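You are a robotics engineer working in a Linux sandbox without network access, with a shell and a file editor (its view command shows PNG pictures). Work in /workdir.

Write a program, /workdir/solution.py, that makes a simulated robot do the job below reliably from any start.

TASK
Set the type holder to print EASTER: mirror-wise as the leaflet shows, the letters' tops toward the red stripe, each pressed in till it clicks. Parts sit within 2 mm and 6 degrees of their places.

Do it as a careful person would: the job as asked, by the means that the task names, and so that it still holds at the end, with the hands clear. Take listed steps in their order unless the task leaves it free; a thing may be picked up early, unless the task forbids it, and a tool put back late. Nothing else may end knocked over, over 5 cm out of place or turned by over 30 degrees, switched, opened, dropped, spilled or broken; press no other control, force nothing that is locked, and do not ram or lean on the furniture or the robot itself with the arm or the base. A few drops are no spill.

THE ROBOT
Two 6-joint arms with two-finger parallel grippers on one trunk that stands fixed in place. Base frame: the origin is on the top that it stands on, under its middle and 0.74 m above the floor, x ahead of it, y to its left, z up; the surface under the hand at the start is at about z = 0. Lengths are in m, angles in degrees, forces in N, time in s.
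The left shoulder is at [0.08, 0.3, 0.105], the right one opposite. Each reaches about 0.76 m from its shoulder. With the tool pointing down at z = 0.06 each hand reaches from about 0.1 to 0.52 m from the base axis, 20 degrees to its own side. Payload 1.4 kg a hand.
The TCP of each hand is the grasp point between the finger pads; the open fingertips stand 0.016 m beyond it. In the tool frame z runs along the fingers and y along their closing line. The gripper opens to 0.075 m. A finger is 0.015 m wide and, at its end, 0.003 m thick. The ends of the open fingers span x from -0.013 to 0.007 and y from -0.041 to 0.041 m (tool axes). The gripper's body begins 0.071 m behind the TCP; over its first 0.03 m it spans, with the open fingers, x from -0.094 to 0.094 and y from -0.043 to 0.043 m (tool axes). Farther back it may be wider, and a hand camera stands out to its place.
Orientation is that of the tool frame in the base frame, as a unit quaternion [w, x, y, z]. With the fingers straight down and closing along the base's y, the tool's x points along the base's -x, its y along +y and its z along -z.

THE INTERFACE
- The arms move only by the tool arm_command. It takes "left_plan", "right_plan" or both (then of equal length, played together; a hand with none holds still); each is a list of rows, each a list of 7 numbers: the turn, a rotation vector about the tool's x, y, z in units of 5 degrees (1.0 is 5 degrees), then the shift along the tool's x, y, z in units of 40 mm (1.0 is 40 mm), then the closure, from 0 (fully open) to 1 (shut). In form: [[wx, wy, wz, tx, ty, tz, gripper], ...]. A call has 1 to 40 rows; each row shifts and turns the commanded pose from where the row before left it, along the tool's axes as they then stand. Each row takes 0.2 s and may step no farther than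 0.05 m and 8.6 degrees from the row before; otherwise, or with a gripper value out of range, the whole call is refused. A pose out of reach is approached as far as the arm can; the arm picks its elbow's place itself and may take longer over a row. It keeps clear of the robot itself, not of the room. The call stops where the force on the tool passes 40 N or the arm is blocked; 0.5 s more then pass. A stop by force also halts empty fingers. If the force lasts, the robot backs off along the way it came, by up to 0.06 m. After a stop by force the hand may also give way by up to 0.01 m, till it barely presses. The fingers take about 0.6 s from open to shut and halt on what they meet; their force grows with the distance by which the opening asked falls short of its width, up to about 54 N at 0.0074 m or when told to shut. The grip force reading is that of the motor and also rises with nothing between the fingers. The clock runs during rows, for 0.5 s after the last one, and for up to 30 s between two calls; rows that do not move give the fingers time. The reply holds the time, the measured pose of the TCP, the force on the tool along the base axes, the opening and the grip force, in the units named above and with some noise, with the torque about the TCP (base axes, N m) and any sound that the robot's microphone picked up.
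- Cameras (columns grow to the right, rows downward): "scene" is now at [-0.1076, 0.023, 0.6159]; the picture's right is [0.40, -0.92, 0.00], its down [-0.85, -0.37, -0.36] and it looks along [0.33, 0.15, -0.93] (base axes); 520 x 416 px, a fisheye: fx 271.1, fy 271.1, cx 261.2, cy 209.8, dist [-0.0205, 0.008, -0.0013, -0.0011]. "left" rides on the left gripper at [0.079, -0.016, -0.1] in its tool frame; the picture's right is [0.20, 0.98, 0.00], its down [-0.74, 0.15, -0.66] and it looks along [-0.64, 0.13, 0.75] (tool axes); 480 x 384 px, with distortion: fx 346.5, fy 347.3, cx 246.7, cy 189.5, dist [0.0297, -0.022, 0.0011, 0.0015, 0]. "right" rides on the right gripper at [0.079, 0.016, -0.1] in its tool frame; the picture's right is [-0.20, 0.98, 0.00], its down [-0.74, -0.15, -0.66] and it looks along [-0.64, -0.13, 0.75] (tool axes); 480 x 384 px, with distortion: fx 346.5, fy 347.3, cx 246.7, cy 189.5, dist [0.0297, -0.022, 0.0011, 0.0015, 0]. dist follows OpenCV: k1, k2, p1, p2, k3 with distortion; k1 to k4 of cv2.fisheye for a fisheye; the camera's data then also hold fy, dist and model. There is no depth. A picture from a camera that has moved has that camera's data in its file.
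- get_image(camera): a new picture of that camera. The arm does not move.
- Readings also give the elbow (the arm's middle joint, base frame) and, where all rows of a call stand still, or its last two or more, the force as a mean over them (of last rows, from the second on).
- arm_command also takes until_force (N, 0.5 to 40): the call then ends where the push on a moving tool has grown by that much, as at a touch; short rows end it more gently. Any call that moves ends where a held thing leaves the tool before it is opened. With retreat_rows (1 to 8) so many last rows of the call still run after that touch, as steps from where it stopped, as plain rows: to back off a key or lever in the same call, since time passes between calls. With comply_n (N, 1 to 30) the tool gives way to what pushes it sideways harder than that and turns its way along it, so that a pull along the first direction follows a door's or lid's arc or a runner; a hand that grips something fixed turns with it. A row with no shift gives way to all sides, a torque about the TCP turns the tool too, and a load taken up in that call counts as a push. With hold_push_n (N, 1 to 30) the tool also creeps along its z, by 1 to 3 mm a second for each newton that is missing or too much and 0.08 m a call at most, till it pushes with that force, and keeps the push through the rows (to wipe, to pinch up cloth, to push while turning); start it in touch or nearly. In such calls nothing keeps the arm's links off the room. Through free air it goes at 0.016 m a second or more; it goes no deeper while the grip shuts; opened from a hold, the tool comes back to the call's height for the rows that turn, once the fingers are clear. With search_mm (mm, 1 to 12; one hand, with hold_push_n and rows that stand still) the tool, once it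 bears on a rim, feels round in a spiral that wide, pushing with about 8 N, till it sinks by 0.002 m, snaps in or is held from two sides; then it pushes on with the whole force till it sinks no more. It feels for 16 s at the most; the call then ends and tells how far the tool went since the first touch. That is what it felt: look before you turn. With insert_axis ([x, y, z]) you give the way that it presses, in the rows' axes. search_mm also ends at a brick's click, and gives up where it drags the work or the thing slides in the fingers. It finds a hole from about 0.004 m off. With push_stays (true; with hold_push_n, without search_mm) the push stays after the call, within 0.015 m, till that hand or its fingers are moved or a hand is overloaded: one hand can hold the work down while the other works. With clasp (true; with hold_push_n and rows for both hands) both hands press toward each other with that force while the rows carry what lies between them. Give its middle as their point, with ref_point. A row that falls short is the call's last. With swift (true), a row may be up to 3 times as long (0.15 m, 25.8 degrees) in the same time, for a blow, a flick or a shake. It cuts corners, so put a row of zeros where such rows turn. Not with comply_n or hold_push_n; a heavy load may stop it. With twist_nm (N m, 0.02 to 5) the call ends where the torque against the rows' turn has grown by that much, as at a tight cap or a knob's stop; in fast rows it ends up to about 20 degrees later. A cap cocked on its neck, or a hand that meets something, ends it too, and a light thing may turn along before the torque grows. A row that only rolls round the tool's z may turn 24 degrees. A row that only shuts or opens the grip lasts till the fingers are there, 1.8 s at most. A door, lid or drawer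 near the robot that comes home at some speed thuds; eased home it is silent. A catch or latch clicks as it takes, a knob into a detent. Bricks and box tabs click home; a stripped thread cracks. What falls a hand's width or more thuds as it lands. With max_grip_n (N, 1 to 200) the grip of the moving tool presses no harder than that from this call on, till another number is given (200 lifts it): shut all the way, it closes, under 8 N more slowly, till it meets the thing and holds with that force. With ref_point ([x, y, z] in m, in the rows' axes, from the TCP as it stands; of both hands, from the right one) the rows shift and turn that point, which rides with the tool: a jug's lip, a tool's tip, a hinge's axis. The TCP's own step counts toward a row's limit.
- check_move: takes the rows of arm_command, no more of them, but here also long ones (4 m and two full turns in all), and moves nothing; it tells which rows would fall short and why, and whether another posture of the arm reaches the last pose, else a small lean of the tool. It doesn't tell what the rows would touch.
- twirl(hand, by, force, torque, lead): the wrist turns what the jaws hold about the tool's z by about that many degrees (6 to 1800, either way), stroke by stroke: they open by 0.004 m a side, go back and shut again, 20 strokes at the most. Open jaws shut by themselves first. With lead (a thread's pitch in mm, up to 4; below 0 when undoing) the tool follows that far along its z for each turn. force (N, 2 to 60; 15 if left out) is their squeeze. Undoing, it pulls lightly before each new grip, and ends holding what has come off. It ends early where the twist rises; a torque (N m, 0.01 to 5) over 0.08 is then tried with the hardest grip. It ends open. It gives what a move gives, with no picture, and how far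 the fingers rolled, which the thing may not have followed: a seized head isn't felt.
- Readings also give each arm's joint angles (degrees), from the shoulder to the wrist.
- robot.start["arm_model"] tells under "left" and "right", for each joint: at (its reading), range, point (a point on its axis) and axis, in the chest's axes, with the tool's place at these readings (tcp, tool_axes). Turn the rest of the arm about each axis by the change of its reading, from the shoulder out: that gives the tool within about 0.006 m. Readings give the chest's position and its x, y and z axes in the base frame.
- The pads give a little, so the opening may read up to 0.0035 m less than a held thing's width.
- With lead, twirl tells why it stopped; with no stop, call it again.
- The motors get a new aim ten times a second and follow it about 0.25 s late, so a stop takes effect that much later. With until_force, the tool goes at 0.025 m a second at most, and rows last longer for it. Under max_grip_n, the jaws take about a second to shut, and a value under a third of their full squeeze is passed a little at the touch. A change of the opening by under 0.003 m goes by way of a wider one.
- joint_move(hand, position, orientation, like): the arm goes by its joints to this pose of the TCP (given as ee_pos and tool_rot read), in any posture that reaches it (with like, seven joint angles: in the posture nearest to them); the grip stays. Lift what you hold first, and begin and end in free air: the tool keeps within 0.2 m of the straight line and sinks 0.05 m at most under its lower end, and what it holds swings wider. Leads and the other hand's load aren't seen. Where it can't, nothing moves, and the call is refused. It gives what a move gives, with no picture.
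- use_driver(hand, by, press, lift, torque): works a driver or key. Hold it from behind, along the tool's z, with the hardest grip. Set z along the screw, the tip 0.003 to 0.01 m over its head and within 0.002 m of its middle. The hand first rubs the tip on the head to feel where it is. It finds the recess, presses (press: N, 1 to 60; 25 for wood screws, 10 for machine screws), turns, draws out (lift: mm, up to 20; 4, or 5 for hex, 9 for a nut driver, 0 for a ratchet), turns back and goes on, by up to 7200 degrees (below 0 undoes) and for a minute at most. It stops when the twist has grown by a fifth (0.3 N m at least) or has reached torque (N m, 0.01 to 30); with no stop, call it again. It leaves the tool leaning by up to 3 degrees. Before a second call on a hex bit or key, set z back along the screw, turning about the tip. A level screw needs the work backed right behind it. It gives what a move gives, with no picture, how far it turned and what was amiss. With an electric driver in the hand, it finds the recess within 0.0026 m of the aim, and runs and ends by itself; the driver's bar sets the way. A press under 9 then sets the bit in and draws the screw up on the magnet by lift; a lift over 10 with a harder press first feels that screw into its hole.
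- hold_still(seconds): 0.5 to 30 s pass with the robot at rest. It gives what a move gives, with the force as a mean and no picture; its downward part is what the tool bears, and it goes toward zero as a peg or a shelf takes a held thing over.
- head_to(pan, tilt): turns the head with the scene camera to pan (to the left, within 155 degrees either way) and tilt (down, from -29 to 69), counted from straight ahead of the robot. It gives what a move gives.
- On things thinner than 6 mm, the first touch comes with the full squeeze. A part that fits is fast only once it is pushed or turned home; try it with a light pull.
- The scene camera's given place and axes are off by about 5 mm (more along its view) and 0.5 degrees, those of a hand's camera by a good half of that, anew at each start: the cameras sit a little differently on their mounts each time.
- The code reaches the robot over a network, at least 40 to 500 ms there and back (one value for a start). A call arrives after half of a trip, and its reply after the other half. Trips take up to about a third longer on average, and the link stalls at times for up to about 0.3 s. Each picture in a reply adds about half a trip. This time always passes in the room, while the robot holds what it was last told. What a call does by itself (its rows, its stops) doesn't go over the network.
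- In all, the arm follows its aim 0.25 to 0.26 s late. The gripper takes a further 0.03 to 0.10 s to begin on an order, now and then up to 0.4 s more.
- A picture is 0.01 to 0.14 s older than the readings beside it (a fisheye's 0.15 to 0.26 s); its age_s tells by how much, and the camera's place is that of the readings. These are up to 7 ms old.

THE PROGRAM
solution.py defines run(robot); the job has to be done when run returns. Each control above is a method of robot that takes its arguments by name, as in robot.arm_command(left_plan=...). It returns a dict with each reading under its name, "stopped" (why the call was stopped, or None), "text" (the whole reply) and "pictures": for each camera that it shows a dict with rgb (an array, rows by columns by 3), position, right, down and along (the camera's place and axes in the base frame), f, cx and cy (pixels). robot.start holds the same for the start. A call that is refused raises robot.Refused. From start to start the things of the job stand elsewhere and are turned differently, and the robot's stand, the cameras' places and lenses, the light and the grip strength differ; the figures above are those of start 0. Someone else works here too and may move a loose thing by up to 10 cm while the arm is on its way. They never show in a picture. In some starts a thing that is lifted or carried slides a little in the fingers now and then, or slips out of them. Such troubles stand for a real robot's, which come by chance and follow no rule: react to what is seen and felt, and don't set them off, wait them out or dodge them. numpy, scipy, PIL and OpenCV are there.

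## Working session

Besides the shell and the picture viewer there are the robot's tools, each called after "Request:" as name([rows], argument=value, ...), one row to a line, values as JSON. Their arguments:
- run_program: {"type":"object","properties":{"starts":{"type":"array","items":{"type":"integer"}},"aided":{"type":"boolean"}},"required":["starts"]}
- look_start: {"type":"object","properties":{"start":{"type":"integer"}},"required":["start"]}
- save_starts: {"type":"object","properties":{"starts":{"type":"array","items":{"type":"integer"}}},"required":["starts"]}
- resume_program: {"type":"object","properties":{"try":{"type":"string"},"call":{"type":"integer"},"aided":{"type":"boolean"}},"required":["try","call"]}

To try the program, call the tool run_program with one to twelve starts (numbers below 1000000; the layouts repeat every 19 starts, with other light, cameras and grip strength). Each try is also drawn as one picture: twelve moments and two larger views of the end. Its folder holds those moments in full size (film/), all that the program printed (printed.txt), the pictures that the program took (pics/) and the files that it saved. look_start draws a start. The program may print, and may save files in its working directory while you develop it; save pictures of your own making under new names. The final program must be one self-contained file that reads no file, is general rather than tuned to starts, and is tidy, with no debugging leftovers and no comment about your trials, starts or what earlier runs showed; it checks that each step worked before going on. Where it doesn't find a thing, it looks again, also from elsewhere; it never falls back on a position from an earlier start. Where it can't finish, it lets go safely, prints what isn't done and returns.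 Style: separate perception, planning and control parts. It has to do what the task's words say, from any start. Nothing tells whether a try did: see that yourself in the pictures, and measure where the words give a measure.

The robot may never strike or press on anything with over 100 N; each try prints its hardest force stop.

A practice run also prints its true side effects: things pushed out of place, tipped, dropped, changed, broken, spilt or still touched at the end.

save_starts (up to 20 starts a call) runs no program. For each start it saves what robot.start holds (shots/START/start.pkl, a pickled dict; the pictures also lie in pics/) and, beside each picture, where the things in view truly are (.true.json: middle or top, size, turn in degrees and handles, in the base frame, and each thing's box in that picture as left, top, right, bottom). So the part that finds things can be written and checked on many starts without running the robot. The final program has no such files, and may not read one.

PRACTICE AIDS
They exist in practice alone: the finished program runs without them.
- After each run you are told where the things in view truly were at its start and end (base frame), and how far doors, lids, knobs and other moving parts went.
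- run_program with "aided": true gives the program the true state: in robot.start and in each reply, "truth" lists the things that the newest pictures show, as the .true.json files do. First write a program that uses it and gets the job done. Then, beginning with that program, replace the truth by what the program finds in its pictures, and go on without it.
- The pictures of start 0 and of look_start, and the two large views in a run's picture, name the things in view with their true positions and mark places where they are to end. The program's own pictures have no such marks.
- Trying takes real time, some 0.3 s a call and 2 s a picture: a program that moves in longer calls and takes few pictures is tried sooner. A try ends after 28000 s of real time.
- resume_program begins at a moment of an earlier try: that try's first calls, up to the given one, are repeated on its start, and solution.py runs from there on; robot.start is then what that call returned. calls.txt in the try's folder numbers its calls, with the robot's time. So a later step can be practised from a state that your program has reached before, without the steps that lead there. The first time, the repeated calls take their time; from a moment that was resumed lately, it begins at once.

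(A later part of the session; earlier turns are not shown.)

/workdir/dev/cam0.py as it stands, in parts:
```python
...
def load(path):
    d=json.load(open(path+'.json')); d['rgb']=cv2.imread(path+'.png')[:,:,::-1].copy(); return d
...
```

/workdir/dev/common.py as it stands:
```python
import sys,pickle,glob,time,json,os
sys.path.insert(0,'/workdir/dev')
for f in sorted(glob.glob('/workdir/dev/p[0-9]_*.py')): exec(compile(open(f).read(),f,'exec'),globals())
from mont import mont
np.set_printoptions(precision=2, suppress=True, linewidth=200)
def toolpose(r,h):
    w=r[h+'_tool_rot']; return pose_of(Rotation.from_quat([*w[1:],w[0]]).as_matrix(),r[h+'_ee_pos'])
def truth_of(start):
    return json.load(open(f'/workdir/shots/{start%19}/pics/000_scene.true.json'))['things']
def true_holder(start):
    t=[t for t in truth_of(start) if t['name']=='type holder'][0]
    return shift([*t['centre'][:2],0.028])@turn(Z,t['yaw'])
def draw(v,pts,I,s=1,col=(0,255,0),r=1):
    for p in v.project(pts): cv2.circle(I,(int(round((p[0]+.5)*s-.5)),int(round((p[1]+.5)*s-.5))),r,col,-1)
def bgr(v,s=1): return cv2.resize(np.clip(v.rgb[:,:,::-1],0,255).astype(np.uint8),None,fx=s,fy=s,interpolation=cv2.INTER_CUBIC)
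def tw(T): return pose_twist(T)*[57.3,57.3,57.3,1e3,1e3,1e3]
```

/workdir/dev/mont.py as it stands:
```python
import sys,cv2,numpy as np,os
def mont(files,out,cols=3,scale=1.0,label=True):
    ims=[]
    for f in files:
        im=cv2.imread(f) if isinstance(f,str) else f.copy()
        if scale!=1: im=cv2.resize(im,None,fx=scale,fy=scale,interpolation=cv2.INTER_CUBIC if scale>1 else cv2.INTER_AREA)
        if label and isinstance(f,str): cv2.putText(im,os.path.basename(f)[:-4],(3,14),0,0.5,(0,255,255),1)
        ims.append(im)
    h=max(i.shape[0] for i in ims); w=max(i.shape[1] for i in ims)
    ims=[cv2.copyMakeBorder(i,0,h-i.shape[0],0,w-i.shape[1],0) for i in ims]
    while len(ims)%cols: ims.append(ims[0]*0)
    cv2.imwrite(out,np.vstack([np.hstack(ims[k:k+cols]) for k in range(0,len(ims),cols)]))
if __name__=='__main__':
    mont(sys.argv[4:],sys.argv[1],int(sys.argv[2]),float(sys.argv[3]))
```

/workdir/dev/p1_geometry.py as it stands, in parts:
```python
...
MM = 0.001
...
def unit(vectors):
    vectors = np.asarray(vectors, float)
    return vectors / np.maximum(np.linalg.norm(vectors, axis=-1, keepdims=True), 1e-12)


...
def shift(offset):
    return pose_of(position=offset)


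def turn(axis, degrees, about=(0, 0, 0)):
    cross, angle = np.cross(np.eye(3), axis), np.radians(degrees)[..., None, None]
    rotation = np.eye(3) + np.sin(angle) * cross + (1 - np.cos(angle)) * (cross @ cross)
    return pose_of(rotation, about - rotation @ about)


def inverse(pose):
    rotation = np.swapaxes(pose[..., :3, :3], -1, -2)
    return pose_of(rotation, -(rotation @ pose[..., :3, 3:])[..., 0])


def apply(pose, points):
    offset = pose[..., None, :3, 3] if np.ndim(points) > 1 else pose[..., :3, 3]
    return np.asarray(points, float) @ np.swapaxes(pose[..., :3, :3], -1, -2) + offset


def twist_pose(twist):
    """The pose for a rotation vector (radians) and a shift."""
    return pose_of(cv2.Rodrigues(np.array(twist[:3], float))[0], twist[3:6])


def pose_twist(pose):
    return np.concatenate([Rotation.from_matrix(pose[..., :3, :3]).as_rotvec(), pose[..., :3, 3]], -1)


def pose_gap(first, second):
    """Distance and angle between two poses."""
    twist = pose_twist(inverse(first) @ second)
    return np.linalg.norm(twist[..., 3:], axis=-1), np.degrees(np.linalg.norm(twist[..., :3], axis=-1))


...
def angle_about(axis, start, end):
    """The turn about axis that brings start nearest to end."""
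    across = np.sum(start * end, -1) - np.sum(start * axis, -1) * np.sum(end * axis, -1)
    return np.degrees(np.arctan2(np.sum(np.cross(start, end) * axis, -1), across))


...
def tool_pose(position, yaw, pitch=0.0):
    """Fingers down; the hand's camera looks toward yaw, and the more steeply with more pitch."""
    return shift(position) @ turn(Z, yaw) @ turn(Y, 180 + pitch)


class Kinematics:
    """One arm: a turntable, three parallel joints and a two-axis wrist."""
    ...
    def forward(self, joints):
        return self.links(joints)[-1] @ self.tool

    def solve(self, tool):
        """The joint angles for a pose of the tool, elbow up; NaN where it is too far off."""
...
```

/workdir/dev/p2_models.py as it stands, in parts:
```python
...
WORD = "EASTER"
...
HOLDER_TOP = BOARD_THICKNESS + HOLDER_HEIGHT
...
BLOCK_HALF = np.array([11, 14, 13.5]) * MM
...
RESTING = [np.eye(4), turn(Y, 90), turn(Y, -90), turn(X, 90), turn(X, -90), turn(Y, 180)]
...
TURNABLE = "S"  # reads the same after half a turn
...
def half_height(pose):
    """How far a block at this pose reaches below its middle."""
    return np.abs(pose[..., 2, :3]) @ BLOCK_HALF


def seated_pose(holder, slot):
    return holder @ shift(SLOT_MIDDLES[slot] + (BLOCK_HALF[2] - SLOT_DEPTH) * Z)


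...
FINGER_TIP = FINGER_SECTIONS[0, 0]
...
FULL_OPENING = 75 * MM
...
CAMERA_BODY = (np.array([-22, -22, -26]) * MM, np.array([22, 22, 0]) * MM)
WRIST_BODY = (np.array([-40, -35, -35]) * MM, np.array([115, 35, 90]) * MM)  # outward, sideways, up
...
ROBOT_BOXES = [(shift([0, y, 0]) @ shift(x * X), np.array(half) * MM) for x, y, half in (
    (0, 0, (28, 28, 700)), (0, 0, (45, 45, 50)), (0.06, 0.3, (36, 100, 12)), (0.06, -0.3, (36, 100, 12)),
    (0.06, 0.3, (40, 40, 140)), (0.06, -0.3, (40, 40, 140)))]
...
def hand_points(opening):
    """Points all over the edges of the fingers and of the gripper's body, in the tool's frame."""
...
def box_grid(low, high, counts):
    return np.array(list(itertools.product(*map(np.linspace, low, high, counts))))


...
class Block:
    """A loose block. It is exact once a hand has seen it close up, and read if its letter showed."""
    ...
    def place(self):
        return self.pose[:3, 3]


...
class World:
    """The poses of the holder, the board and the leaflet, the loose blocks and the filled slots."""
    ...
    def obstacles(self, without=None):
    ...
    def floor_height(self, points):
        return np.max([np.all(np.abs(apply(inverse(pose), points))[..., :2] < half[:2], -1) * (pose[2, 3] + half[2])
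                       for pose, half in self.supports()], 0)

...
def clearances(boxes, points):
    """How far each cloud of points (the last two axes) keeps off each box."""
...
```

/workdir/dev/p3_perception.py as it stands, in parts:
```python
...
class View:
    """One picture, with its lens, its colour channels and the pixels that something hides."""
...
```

```bash
cd /workdir; cat > dev/p5_arm.py <<'EOF'
class Arm:
    """Where an arm truly is at its readings.

    Sightings of the holder teach it the joints' offsets and sag, how the camera sits on its mount
    and where the arm's foot stands.
    """

    SPREAD = np.r_[[3] * 6, [5] * 6, np.radians([0.3] * 3), [3 * MM] * 3, np.radians([1] * 3), [8 * MM] * 3]
    NOISE = np.r_[np.radians([0.3] * 3), [0.8 * MM] * 3]
    WEIGHT = np.array([-40, 0, -130]) * MM  # the hand's centre of mass in the tool's frame

    def __init__(self, kinematics, mount):
        self.kinematics, self.mount = kinematics, mount
        self.tool_in_camera = inverse(mount)
        self.errors = np.zeros(len(self.SPREAD))
        self.sightings = []

    def droop(self, joints, errors):
        """How far the joints truly are beyond their readings."""
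        links = self.kinematics.links(joints)
        weight = apply(links[-1] @ self.kinematics.tool, self.WEIGHT)
        levers = [np.sum(np.cross(weight - apply(link, point), -Z) * (link[..., :3, :3] @ axis), -1)
                  for link, point, axis in zip(links, self.kinematics.points, self.kinematics.axes)]
        return errors[:6] + errors[6:12] * np.stack(levers, -1)

    def camera(self, joints, errors=None):
        errors = self.errors if errors is None else errors
        flange = self.kinematics.forward(joints + self.droop(joints, errors))
        return twist_pose(errors[18:]) @ flange @ self.mount @ twist_pose(errors[12:18])

    def tool(self, joints):
        return self.camera(joints) @ self.tool_in_camera

    def joints(self, tool):
        """The readings at which the tool truly has this pose."""
        held = self.mount @ twist_pose(self.errors[12:18]) @ self.tool_in_camera
        true = self.kinematics.solve(inverse(twist_pose(self.errors[18:])) @ tool @ inverse(held))
        return true - self.droop(true - self.droop(true, self.errors), self.errors)

    def margin(self, tool):
        return self.kinematics.margin(self.joints(tool))

    def learn(self, joints, holder, seen):
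        """Takes in a sighting of the holder; gives how badly the sightings agree (1 is usual)."""
        self.sightings.append((joints, inverse(holder), seen))
        all_joints, backs, seens = map(np.array, zip(*self.sightings))

        def misses(scaled):
            twists = pose_twist(backs @ self.camera(all_joints, scaled * self.SPREAD) @ seens)
            return np.r_[(twists / self.NOISE).ravel(), scaled]

        solution = least_squares(misses, self.errors / self.SPREAD, max_nfev=6)
        self.errors = solution.x * self.SPREAD
        return np.sqrt(2 * solution.cost / (6 * len(self.sightings)))

    def unlearn(self):
        self.errors, self.sightings = np.zeros_like(self.errors), []

    def points(self, joints, opening, load=None):
        """Points on the hand, its camera and its wrist, and on a block at load in the tool's frame."""
        riding = [hand_points(round(opening, 3)), apply(inverse(self.tool_in_camera), box_grid(*CAMERA_BODY, (3, 3, 2)))]
        if load is not None:
            riding.append(apply(load, box_grid(-BLOCK_HALF, BLOCK_HALF, (3, 3, 2))))
        kinematics = self.kinematics
        outward, sideways = -kinematics.axes[4], kinematics.axes[1]
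        wrist = kinematics.wrist + box_grid(*WRIST_BODY, (4, 2, 2)) @ [outward, sideways, np.cross(outward, sideways)]
        link = twist_pose(self.errors[18:]) @ kinematics.links(joints + self.droop(joints, self.errors))[3]
        return np.concatenate([apply(self.tool(joints), np.concatenate(riding)), apply(link, wrist)], -2)

    def fixtures(self):
        return [(twist_pose(self.errors[18:]) @ pose, half) for pose, half in ROBOT_BOXES]
EOF
cat > dev/p6_plan.py <<'EOF'
# ======================================================================================
# Planning.
# ======================================================================================

HOVER = 32 * MM  # how far the hand waits above where it takes or leaves a block
CLEAR_HEIGHT = 62 * MM  # above all blocks, also the seated ones
GRIP_SLACK = 14 * MM
YAWS = np.arange(0, 360, 15)
PITCHES = np.array([-45, -30, -15, 0, 15, 30])
# A grasp is a stand, that is the block's orientation under a hand of yaw 0, and the hand's pitch.
STANDS = np.array([turn(Z, yaw) @ rest for rest in RESTING for yaw in (0, 90, 180, 270)])
GRIPS = tool_pose(np.zeros(3), 0, PITCHES) @ shift(-FINGER_TIP * Z)  # fingertips at the block's middle
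GRASPS = inverse(STANDS)[:, None] @ GRIPS


def stand_index(poses):
    return np.argmax(np.einsum("...ij,sij->...s", poses[..., :3, :3], STANDS[:, :3, :3]), -1)


def grip_width(load):
    """The width between the fingers of a block at this pose in the tool's frame."""
    return 2 * BLOCK_HALF[np.argmax(np.abs(load[1, :3]))]


def strain(arm, boxes, tools, opening, hover=HOVER * Z):
    """The cost of poses of the tool: 0 with room all round, infinite where one can't be had."""
    joints = arm.joints(tools)
    margin = np.minimum(arm.kinematics.margin(joints), arm.margin(shift(hover) @ tools))
    cost, usable = np.full(margin.shape, np.inf), margin > 1.5
    if np.any(usable):
        gaps = clearances(boxes + arm.fixtures(), arm.points(joints[usable], opening)) / MM
        tightness = np.where(gaps > 1.5, (np.maximum(0, 10 - gaps) / 6) ** 2, np.inf).sum(-1)
        cost[usable] = tightness + (np.maximum(0, 11 - margin[usable]) / 8) ** 2
    return cost


def pitch_cost(pitch):
    return (pitch / 60) ** 2


class Planner:
    """The cheapest way from a loose block to its slot.

    A block that a hand can't seat as it lies is put down and taken anew: to turn it, to roll it
    onto another face, or to pass it to the other hand.
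    """

    REGRASP = 2.0

    def __init__(self, world, arms, letter, slot, place, block=None):
        self.world, self.arms = world, arms
        self.boxes = world.obstacles(without=block)
        self.seats = seated_pose(world.holder, slot) @ turn(Z, np.array([0, 180][:1 + (letter in TURNABLE)]))
        self.spots = self.free_spots()
        detours = sum(np.linalg.norm(self.spots - end, axis=1) for end in (place, self.seats[0, :3, 3]))
        stances = (shift(self.spots + 11 * MM * Z)[:, None] @ turn(Z, YAWS))[:, :, None] @ GRIPS
        self.stance_costs = {side: strain(arm, self.boxes, stances, 2 * BLOCK_HALF[1] + GRIP_SLACK) + pitch_cost(PITCHES)
                             + detours[:, None, None] / 4 for side, arm in arms.items()}
        seating = {side: np.full(GRASPS.shape[:2], np.inf) for side in arms}
        for side, stand in itertools.product(arms, range(4)):
            seating[side][stand] = self.seating_costs(side, inverse(GRASPS[stand])).min(0)
        # What is left to pay with the block held in each grasp, and with it lying at each spot.
        self.held_costs = seating
        for _ in range(5):
            self.lying_costs = self.costs_of_lying()
            self.held_costs = {side: np.minimum(seating[side], self.costs_of_putting_down(side)) for side in arms}

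    def free_spots(self):
        """Places with a flat floor and room round them."""
        spots = box_grid([0.10, -0.36, 0], [0.46, 0.36, 0], (10, 19, 1))
        spots[:, 2] = self.world.floor_height(spots)
        around = spots[:, None] + box_grid([-30 * MM, -30 * MM, 5 * MM], [30 * MM, 30 * MM, 5 * MM], (5, 5, 1))
        flat = np.ptp(self.world.floor_height(around), axis=1) < MM
        free = clearances(self.boxes + ROBOT_BOXES, around).min(1) > 2 * MM
        return spots[flat & free & (spots[:, 2] < HOLDER_TOP - MM)]

    def seating_costs(self, side, loads):
        """For each seat, the costs of setting in a block that is at these poses in the tool's frame."""
        tools = self.seats[:, None] @ inverse(loads)
        leans = np.degrees(np.arccos(np.clip(-tools[..., 2, 2], -1, 1)))
        costs = strain(self.arms[side], self.boxes, shift(2 * MM * Z) @ tools, grip_width(loads[0]) + 4 * MM)
        return np.where(leans < 36, costs + 4 * pitch_cost(leans), np.inf)

    def costs_of_lying(self):
        """By stand, spot and the yaw of the hand that left the block there."""
        costs = np.inf
        for side, quarter in itertools.product(self.arms, range(4)):
            stances = np.roll(self.stance_costs[side], -quarter * len(YAWS) // 4, 1)
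            held = self.held_costs[side][stand_index(turn(Z, -90 * quarter) @ STANDS)]
            costs = np.minimum(costs, (stances + held[:, None, None]).min(-1))
        return costs + self.REGRASP

    @staticmethod
    def releases(stand, pitch):
        """Ways to let go of a grasp: (the stand that the block falls into, the hand's pitch, cost)."""
        for roll, (index, released) in itertools.product((0, 90, -90), enumerate(PITCHES)):
            lean = abs(released - PITCHES[pitch] - roll)
            if lean <= (30 if roll else 15):
                yield stand_index(turn(Y, roll) @ STANDS[stand]), index, 4 * (lean / 30) ** 3

    def costs_of_putting_down(self, side):
        cheapest = (self.stance_costs[side] + self.lying_costs[..., None]).min((1, 2), initial=np.inf)
        return np.array([[min(cheapest[falls, released] + cost for falls, released, cost in self.releases(stand, pitch))
                          for pitch in range(len(PITCHES))] for stand in range(len(STANDS))])

    def grasps(self, block):
        """The ways to take a block, best first: (side, tool in the block's frame, the way up)."""
        options = []
        for side, stand in itertools.product(self.arms, range(len(STANDS))):
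            up = block.pose[:3, :3] @ STANDS[stand, 2, :3]
            if up[2] > 0.65:
                opening = grip_width(inverse(GRASPS[stand, 0])) + GRIP_SLACK
                costs = strain(self.arms[side], self.boxes, block.pose @ GRASPS[stand], opening, HOVER * up)
                costs += pitch_cost(PITCHES) + self.held_costs[side][stand]
                options += [(cost, side, grasp, up) for cost, grasp in zip(costs, GRASPS[stand]) if cost < np.inf]
        return [option[1:] for option in sorted(options, key=lambda option: option[0])]

    def destinations(self, side, load):
        """Where to bring a block that is at load in the tool's frame, best first: (its pose, is a seat)."""
        misfits = pose_gap(GRASPS.reshape(-1, 4, 4), inverse(load))[1]
        stand, pitch = np.unravel_index(np.argmin(misfits), GRASPS.shape[:2])
        slid = max(0, np.linalg.norm(load[:3, 3] - FINGER_TIP * Z) - 5 * MM) / MM
        options = [(cost + slid, seat, True) for cost, seat in zip(self.seating_costs(side, load[None])[:, 0], self.seats)]
        for falls, released, extra in self.releases(stand, pitch):
            stances = self.stance_costs[side][..., released]
            costs = stances + extra + np.minimum(self.lying_costs[falls], 1000)
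            for spot, yaw in zip(*np.unravel_index(np.argsort(costs, None)[:8], costs.shape)):
                pose = turn(Z, YAWS[yaw]) @ turn(Y, PITCHES[released] - PITCHES[pitch]) @ STANDS[stand]
                options.append((costs[spot, yaw], shift(self.spots[spot] + half_height(pose) * Z) @ pose, False))
        return [option[1:] for option in sorted(options, key=lambda option: option[0]) if option[0] < np.inf]


def viewpoints(arm, world, place):
    """Poses from which a hand's camera sees a place from above all blocks, with their costs."""
    yaws, pitches, heights, rises = box_grid([0, -30, 85 * MM, 0], [345, 15, 110 * MM, 0.36], (24, 4, 2, 3)).T
    tools = tool_pose(heights[:, None] * Z, yaws, pitches)
    cameras = tools @ inverse(arm.tool_in_camera)
    rays = unit(cameras[:, :3, 2] - rises[:, None] * cameras[:, :3, 1])
    distances = (place[2] - cameras[:, 2, 3]) / rays[:, 2]
    tools[:, :2, 3] = (place - cameras[:, :3, 3] - distances[:, None] * rays)[:, :2]
    costs = strain(arm, world.obstacles(), tools, FULL_OPENING, 0 * Z) + 12 * distances + pitch_cost(pitches)
    return tools[costs < np.inf], costs[costs < np.inf]


def novelty_cost(tools, earlier):
    """Is high for poses that look the same way as earlier ones did."""
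    return sum(np.maximum(0, 1.6 - pose_gap(tools, other)[1] / 90) ** 2 for other in earlier)


def park_pose(arm):
    """Off to the arm's own side, out of the scene camera's view of the table."""
    foot = arm.kinematics.points[0]
    azimuth = 45 * np.sign(foot[1])
    return tool_pose(apply(turn(Z, azimuth), 0.22 * X) + [*foot[:2], 0.12], azimuth)


def joint_path(arm, waypoints, step):
    """Postures at most step and 7 degrees apart, from the first waypoint through the others."""
    path = [waypoints[0]]
    for start, end in zip(waypoints, waypoints[1:]):
        tools = arm.kinematics.forward(np.linspace(start, end, 11))
        distances, angles = pose_gap(tools[:-1], tools[1:])
        path += list(np.linspace(start, end, 1 + max(1, int(np.ceil(10 * max(distances.max() / step, angles.max() / 7)))))[1:])
    return np.array(path)


def plan_route(arm, world, start, end, opening, load):
    """Waypoints (postures) on a way that keeps clear of everything, or None."""
    def lowest(joints):
        return arm.points(joints, opening, load)[..., 2].min(-1)

    def retreats(joints):
        tool, lack = arm.tool(joints), max(0.0, CLEAR_HEIGHT - lowest(joints))
        inward = (arm.kinematics.points[0] + 0.24 * unit((tool[:3, 3] - arm.kinematics.points[0]) * [1, 1, 0])
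                  - tool[:3, 3]) * [1, 1, 0]
        offsets = [share * inward + (lack + rise) * Z for share, rise in
                   ((0, 0), (0, 0.02), (0.15, 0), (0.3, 0.01), (0.6, 0.02), (1, 0.02), (1, 0.05))]
        postures = arm.joints(shift(offsets) @ tool)
        return [*postures[arm.kinematics.margin(postures) > 1], joints]

    def room(first, second):
        return clearances(boxes, arm.points(joint_path(arm, [first, second], 12 * MM), opening, load)).min()

    boxes = world.obstacles() + arm.fixtures()
    exits, entries = ([(index, via, room(joints, via) + 10 * MM) for index, via in enumerate(retreats(joints))]
                      for joints in (start, end))
    best, best_room = None, 0.0
    for (_, first, out), (_, second, into) in sorted(itertools.product(exits, entries), key=lambda pair: pair[0][0] + pair[1][0]):
        limit = min(out, into, max(via[2] for via in exits), max(via[2] for via in entries))
        if limit > best_room:
            above = lowest(joint_path(arm, [first, second], 12 * MM)).min() - CLEAR_HEIGHT + 20 * MM
            total = min(limit, room(first, second), max(above, 3 * MM))
            if total > best_room:
                best, best_room = [start, first, second, end], total
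            if total > 14 * MM:
                break
    return best
EOF
cat > dev/t14.py <<'EOF'
from common import *
def setup(s):
    st=pickle.load(open(f'shots/{s}/start.pkl','rb'))
    arms={}
    for h in ('right','left'):
        arms[h]=Arm(Kinematics(st['arm_model'][h],shift(st['chest position'])),inverse(toolpose(st,h))@View(st['pictures'][h]).read_pose)
    T=truth_of(s); H=true_holder(s)
    L=[x for x in T if 'stamp' in x['name']][0]; L=shift([*L['centre'][:2],0])@turn(Z,L['yaw'])@shift([0,-0.0965,0])
    w=World(H,shift([H[0,3]+.025,H[1,3],.006])@turn(Z,-90),L)
    for f in ('scene','left','right'):
        for t in json.load(open(f'shots/{s}/pics/000_{f}.true.json'))['things']:
            if t['name'].endswith('block') and not any(np.linalg.norm(b.place-t['centre'])<.005 for b in w.blocks):
                P=shift(t['centre'])@turn(Z,t['yaw'])
                if t['tilt']>45: P=P@RESTING[1]
                w.blocks.append(Block(t['name'][7].upper(),P,True,True))
    return arms,w
def desc(T):
    yaw=angle_about(Z,Y,T[:3,1]); return '(%.2f,%.2f y%d p%d)'%(T[0,3],T[1,3],round(yaw),round(angle_about(T[:3,1],-Z,T[:3,2])))
if __name__=='__main__':
  for s in map(int,sys.argv[1:]):
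    arms,w=setup(s); t0=time.time(); n=0
    print('start',s)
    for slot,l in enumerate(WORD):
        c=[b for b in w.blocks if b.letter==l]
        if not c: print('  ',l,'unseen'); w.filled.add(slot); continue
        b=min(c,key=lambda b:b.place[1]); out=[]
        for i in range(6):
            p=Planner(w,arms,l,slot,b.place,b); g=p.grasps(b); n+=1
            if not g: out.append('NO GRASP '+str(b.place)); w.blocks.remove(b); break
            side,G,up=g[0]; w.blocks.remove(b)
            P,seat=p.destinations(side,inverse(G))[0]
            r=plan_route(arms[side],w,arms[side].joints(shift(HOVER*up)@b.pose@G),arms[side].joints(shift(HOVER*Z)@P@G),0.028,inverse(G))
            out.append(side[0]+desc(b.pose@G)+'>'+('SEAT' if seat else '')+desc(P@G)+(' NOROUTE' if r is None else ''))
            if seat: break
            yaw=angle_about(Z,Y,(P@G)[:3,1]); P=shift(P[:3,3])@turn(Z,yaw)@STANDS[stand_index(turn(Z,-yaw)@P)]; P[2,3]=w.floor_height(P[:3,3])+half_height(P)
            b=Block(l,P,True,True); w.blocks.append(b)
        w.filled.add(slot); print('  ',l,' '.join(out))
    print('  ',n,'picks %.1fs'%(time.time()-t0))
EOF
python3 dev/t14.py 0 1 2 10 17
```

```text
start 0
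   E r(0.08,0.04 y-6 p0)>SEAT(0.27,-0.09 y0 p0)
   A r(0.19,0.09 y42 p0)>SEAT(0.27,-0.06 y90 p0)
   S r(0.18,-0.11 y38 p0)>SEAT(0.27,-0.03 y90 p0)
   T r(0.38,-0.14 y75 p0)>(0.34,-0.08 y120 p0) r(0.34,-0.08 y-60 p0)>SEAT(0.27,-0.01 y90 p0)
   E l(0.20,0.23 y-108 p0)>(0.22,0.12 y-105 p0) r(0.22,0.12 y165 p0)>SEAT(0.27,0.02 y90 p0)
   R l(0.29,0.16 y-53 p-15)>SEAT(0.27,0.05 y-90 p-15)
   8 picks 5.4s
start 1
   E r(0.18,0.05 y-163 p30)>(0.17,0.04 y-15 p-45) NOROUTE r(0.18,0.04 y165 p0)>SEAT(0.32,-0.14 y90 p0)
   A r(0.38,-0.06 y-56 p0)>(0.38,-0.16 y60 p0) r(0.38,-0.16 y-30 p0)>SEAT(0.32,-0.11 y90 p0)
   S r(0.37,-0.01 y-17 p0)>SEAT(0.32,-0.08 y90 p0)
   T r(0.26,-0.06 y-1 p-15)>SEAT(0.32,-0.06 y90 p-15)
   E l(0.34,0.24 y-44 p0)>(0.30,0.08 y-135 p0) r(0.30,0.08 y-45 p0)>SEAT(0.32,-0.03 y90 p0)
   R r(0.42,-0.11 y92 p0)>SEAT(0.32,-0.00 y90 p0)
   9 picks 9.9s
start 2
   E r(0.45,-0.27 y108 p0)>SEAT(0.32,-0.19 y-90 p0)
   A r(0.40,-0.08 y67 p0)>SEAT(0.32,-0.16 y-90 p0)
   S l(0.47,0.17 y-142 p30)>(0.37,0.01 y-45 p-45) r(0.38,0.00 y-45 p0)>SEAT(0.32,-0.13 y90 p0)
   T r(0.24,-0.04 y101 p0)>SEAT(0.32,-0.11 y90 p0)
   E r(0.25,-0.17 y29 p-15)>SEAT(0.32,-0.08 y90 p-15)
   R r(0.27,0.02 y-5 p0)>SEAT(0.32,-0.05 y90 p0)
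   7 picks 8.8s
start 10
   E r(0.35,0.02 y137 p0)>SEAT(0.32,-0.24 y0 p0)
   A r(0.25,-0.09 y54 p-15)>SEAT(0.32,-0.21 y-90 p-15)
   S r(0.39,-0.06 y-43 p0)>SEAT(0.32,-0.18 y90 p0)
   T r(0.15,-0.30 y52 p30)>(0.18,-0.23 y90 p30) r(0.18,-0.24 y0 p0)>SEAT(0.32,-0.16 y90 p0)
   E l(0.22,0.12 y43 p-15)>SEAT(0.32,-0.13 y-90 p-15)
   R r(0.35,0.07 y-59 p0)>SEAT(0.32,-0.10 y90 p0)
   7 picks 8.6s
start 17
   E r(0.35,-0.07 y96 p0)>SEAT(0.21,-0.19 y-90 p0)
   A r(0.35,-0.24 y-32 p-15)>SEAT(0.21,-0.16 y90 p-15)
   S r(0.10,-0.04 y164 p-15)>(0.18,0.04 y135 p-15) l(0.17,0.05 y-45 p-45)>(0.19,0.04 y15 p30) r(0.18,0.04 y15 p0)>SEAT(0.21,-0.13 y90 p0)
   T r(0.28,-0.12 y31 p0)>(0.30,-0.12 y-75 p0) r(0.30,-0.12 y105 p0)>SEAT(0.21,-0.11 y90 p0)
   E l(0.11,0.06 y-26 p-15)>(0.18,0.04 y30 p-15) NOROUTE r(0.18,0.04 y120 p0)>SEAT(0.21,-0.08 y90 p0)
   R l(0.12,0.01 y-61 p0)>(0.18,0.04 y0 p0) r(0.18,0.04 y0 p0)>SEAT(0.21,-0.05 y90 p0)
   11 picks 10.0s
```

```bash
cd /workdir; cat > dev/t15.py <<'EOF'
from t14 import *
for s,side,A,B,l in ((1,'right',((0.18,0.05,0.06),-163,30),((0.17,0.04,0.06),-15,-45),'E'),(17,'left',((0.11,0.06,0.06),-26,-15),((0.18,0.04,0.06),30,-15),'E')):
    arms,w=setup(s); arm=arms[side]
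    b=min(w.blocks,key=lambda b:np.linalg.norm(b.place-A[0])); w.blocks.remove(b)
    a,e=arm.joints(tool_pose(*A)),arm.joints(tool_pose(*B)); print(a,e)
    P=joint_path(arm,[a,e],0.03); boxes=w.obstacles()+arm.fixtures()
    c=clearances(boxes,arm.points(P,0.028,shift(0.016*Z))); print((c.min(1)*1e3).round(),c.argmin(1),len(boxes)); print((arm.points(P,0.028,shift(0.016*Z))[...,2].min(1)*1e3).round())
    print([b.place for b in w.blocks])
EOF
python3 dev/t15.py
```

```text
[  89.26   11.84  117.36   40.82  118.44 -110.28] [ 85.83  25.26  92.79  72.6  133.98 105.14]
[  1.   1.   2.   2.   3.   3.   4.   5.   5.   6.   6.   7.   8.   9.   9.  10.  11.  11.  12.  13.   5.  -8. -18. -23. -20. -20. -23.  -4.   1.  10.  20.] [11 11 11 11 11 11 11 11 11 11 11 11 11 11 11 11 11 11 11 11 11 11 11 11 11 11 11 11 12 12 11] 17
[29. 30. 30. 31. 31. 32. 32. 32. 32. 32. 32. 31. 31. 31. 31. 30. 29. 28. 26. 25. 24. 23. 22. 22. 22. 22. 23. 25. 26. 29. 31.]
[array([0.34, 0.24, 0.01]), array([ 0.38, -0.06,  0.02]), array([ 0.37, -0.01,  0.02]), array([ 0.26, -0.06,  0.02]), array([ 0.42, -0.11,  0.02]), array([ 0.39, -0.28,  0.02]), array([ 0.29, -0.22,  0.02])]
[ 78.37  -6.89 124.84  52.76 101.83  51.41] [ 65.38   5.13 112.8   63.51 104.94  95.57]
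[ 18.  13.   9.  -4. -21. -16. -11.   1.  15.  23.] [ 7  7  7 11 11 11 11 11 11  1] 17
[29. 29. 29. 30. 30. 30. 30. 29. 29. 29.]
[array([ 0.35, -0.24,  0.02]), array([ 0.1 , -0.04,  0.01]), array([ 0.28, -0.12,  0.02]), array([ 0.35, -0.07,  0.02]), array([0.12, 0.01, 0.02]), array([ 0.29, -0.34,  0.02]), array([ 0.2 , -0.27,  0.02])]
```

```bash
cd /workdir; python3 - <<'EOF'
s=open('dev/p6_plan.py').read()
a=s.index('def plan_route')
s=s[:a]+'''def plan_route(arm, world, start, end, opening, load):
    """Waypoints (postures) on a way that keeps above all blocks and clear of the rest, or None."""
    boxes = world.obstacles() + arm.fixtures()
    foot = arm.kinematics.points[0]
    home = arm.joints(tool_pose([foot[0] + 0.21, 0.72 * foot[1], 0.12], 0))

    def sweep(first, second):
        return arm.points(joint_path(arm, [first, second], 12 * MM), opening, load)

    def retreats(joints):
        """Higher postures on the way home, each with the room on the way there."""
        shares, rises = np.array([(0, 0), (0, 20), (0.12, 0), (0.25, 10), (0.5, 10), (1, 0)]).T
        postures = joints + shares[:, None] * (home - joints) * [1, 1, 1, 1, 1, 0]
        lacks = np.maximum(0, CLEAR_HEIGHT - arm.points(postures, opening, load)[..., 2].min(-1))
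        postures = arm.joints(shift((lacks + rises * MM)[:, None] * Z) @ arm.tool(postures))
        postures = [*postures[arm.kinematics.margin(postures) > 1], joints]
        return [(via, clearances(boxes, sweep(joints, via)).min()) for via in postures]

    exits, entries = retreats(start), retreats(end)
    best, best_room = None, -np.inf
    for first, second in sorted(itertools.product(range(len(exits)), range(len(entries))), key=sum):
        (out, out_room), (into, into_room) = exits[first], entries[second]
        # An end that is tight in itself only must not get tighter.
        room = min(out_room + max(0, 15 * MM - exits[-1][1]), into_room + max(0, 15 * MM - entries[-1][1]))
        if room > best_room:
            points = sweep(out, into)
            room = min(room, clearances(boxes, points).min(), max(points[..., 2].min() - CLEAR_HEIGHT + 18 * MM, 3 * MM))
            if room > best_room:
                best, best_room = [start, out, into, end], room
            if room > 13 * MM:
                break
    return best if best_room > 0 else None
'''
open('dev/p6_plan.py','w').write(s)
EOF
python3 dev/t14.py 1 17 3 4 5 6 7 8 9 11 12 13 14 15 16 18 | grep -E "start|NO|picks|unseen" | tr '\n' ' ' | sed 's/start/\nstart/g'
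```

```text
start 1    9 picks 8.9s 
start 17    11 picks 8.2s 
start 3    8 picks 9.8s 
start 4    8 picks 8.0s 
start 5    6 picks 7.2s 
start 6    7 picks 5.3s 
start 7    6 picks 4.6s 
start 8    A unseen    7 picks 5.9s 
start 9    T unseen    5 picks 5.9s 
start 11    7 picks 6.4s 
start 12    8 picks 9.7s 
start 13    T unseen    5 picks 5.0s 
start 14    6 picks 7.9s 
start 15    A unseen    7 picks 7.6s 
start 16    6 picks 6.6s 
start 18    6 picks 8.3s 
```

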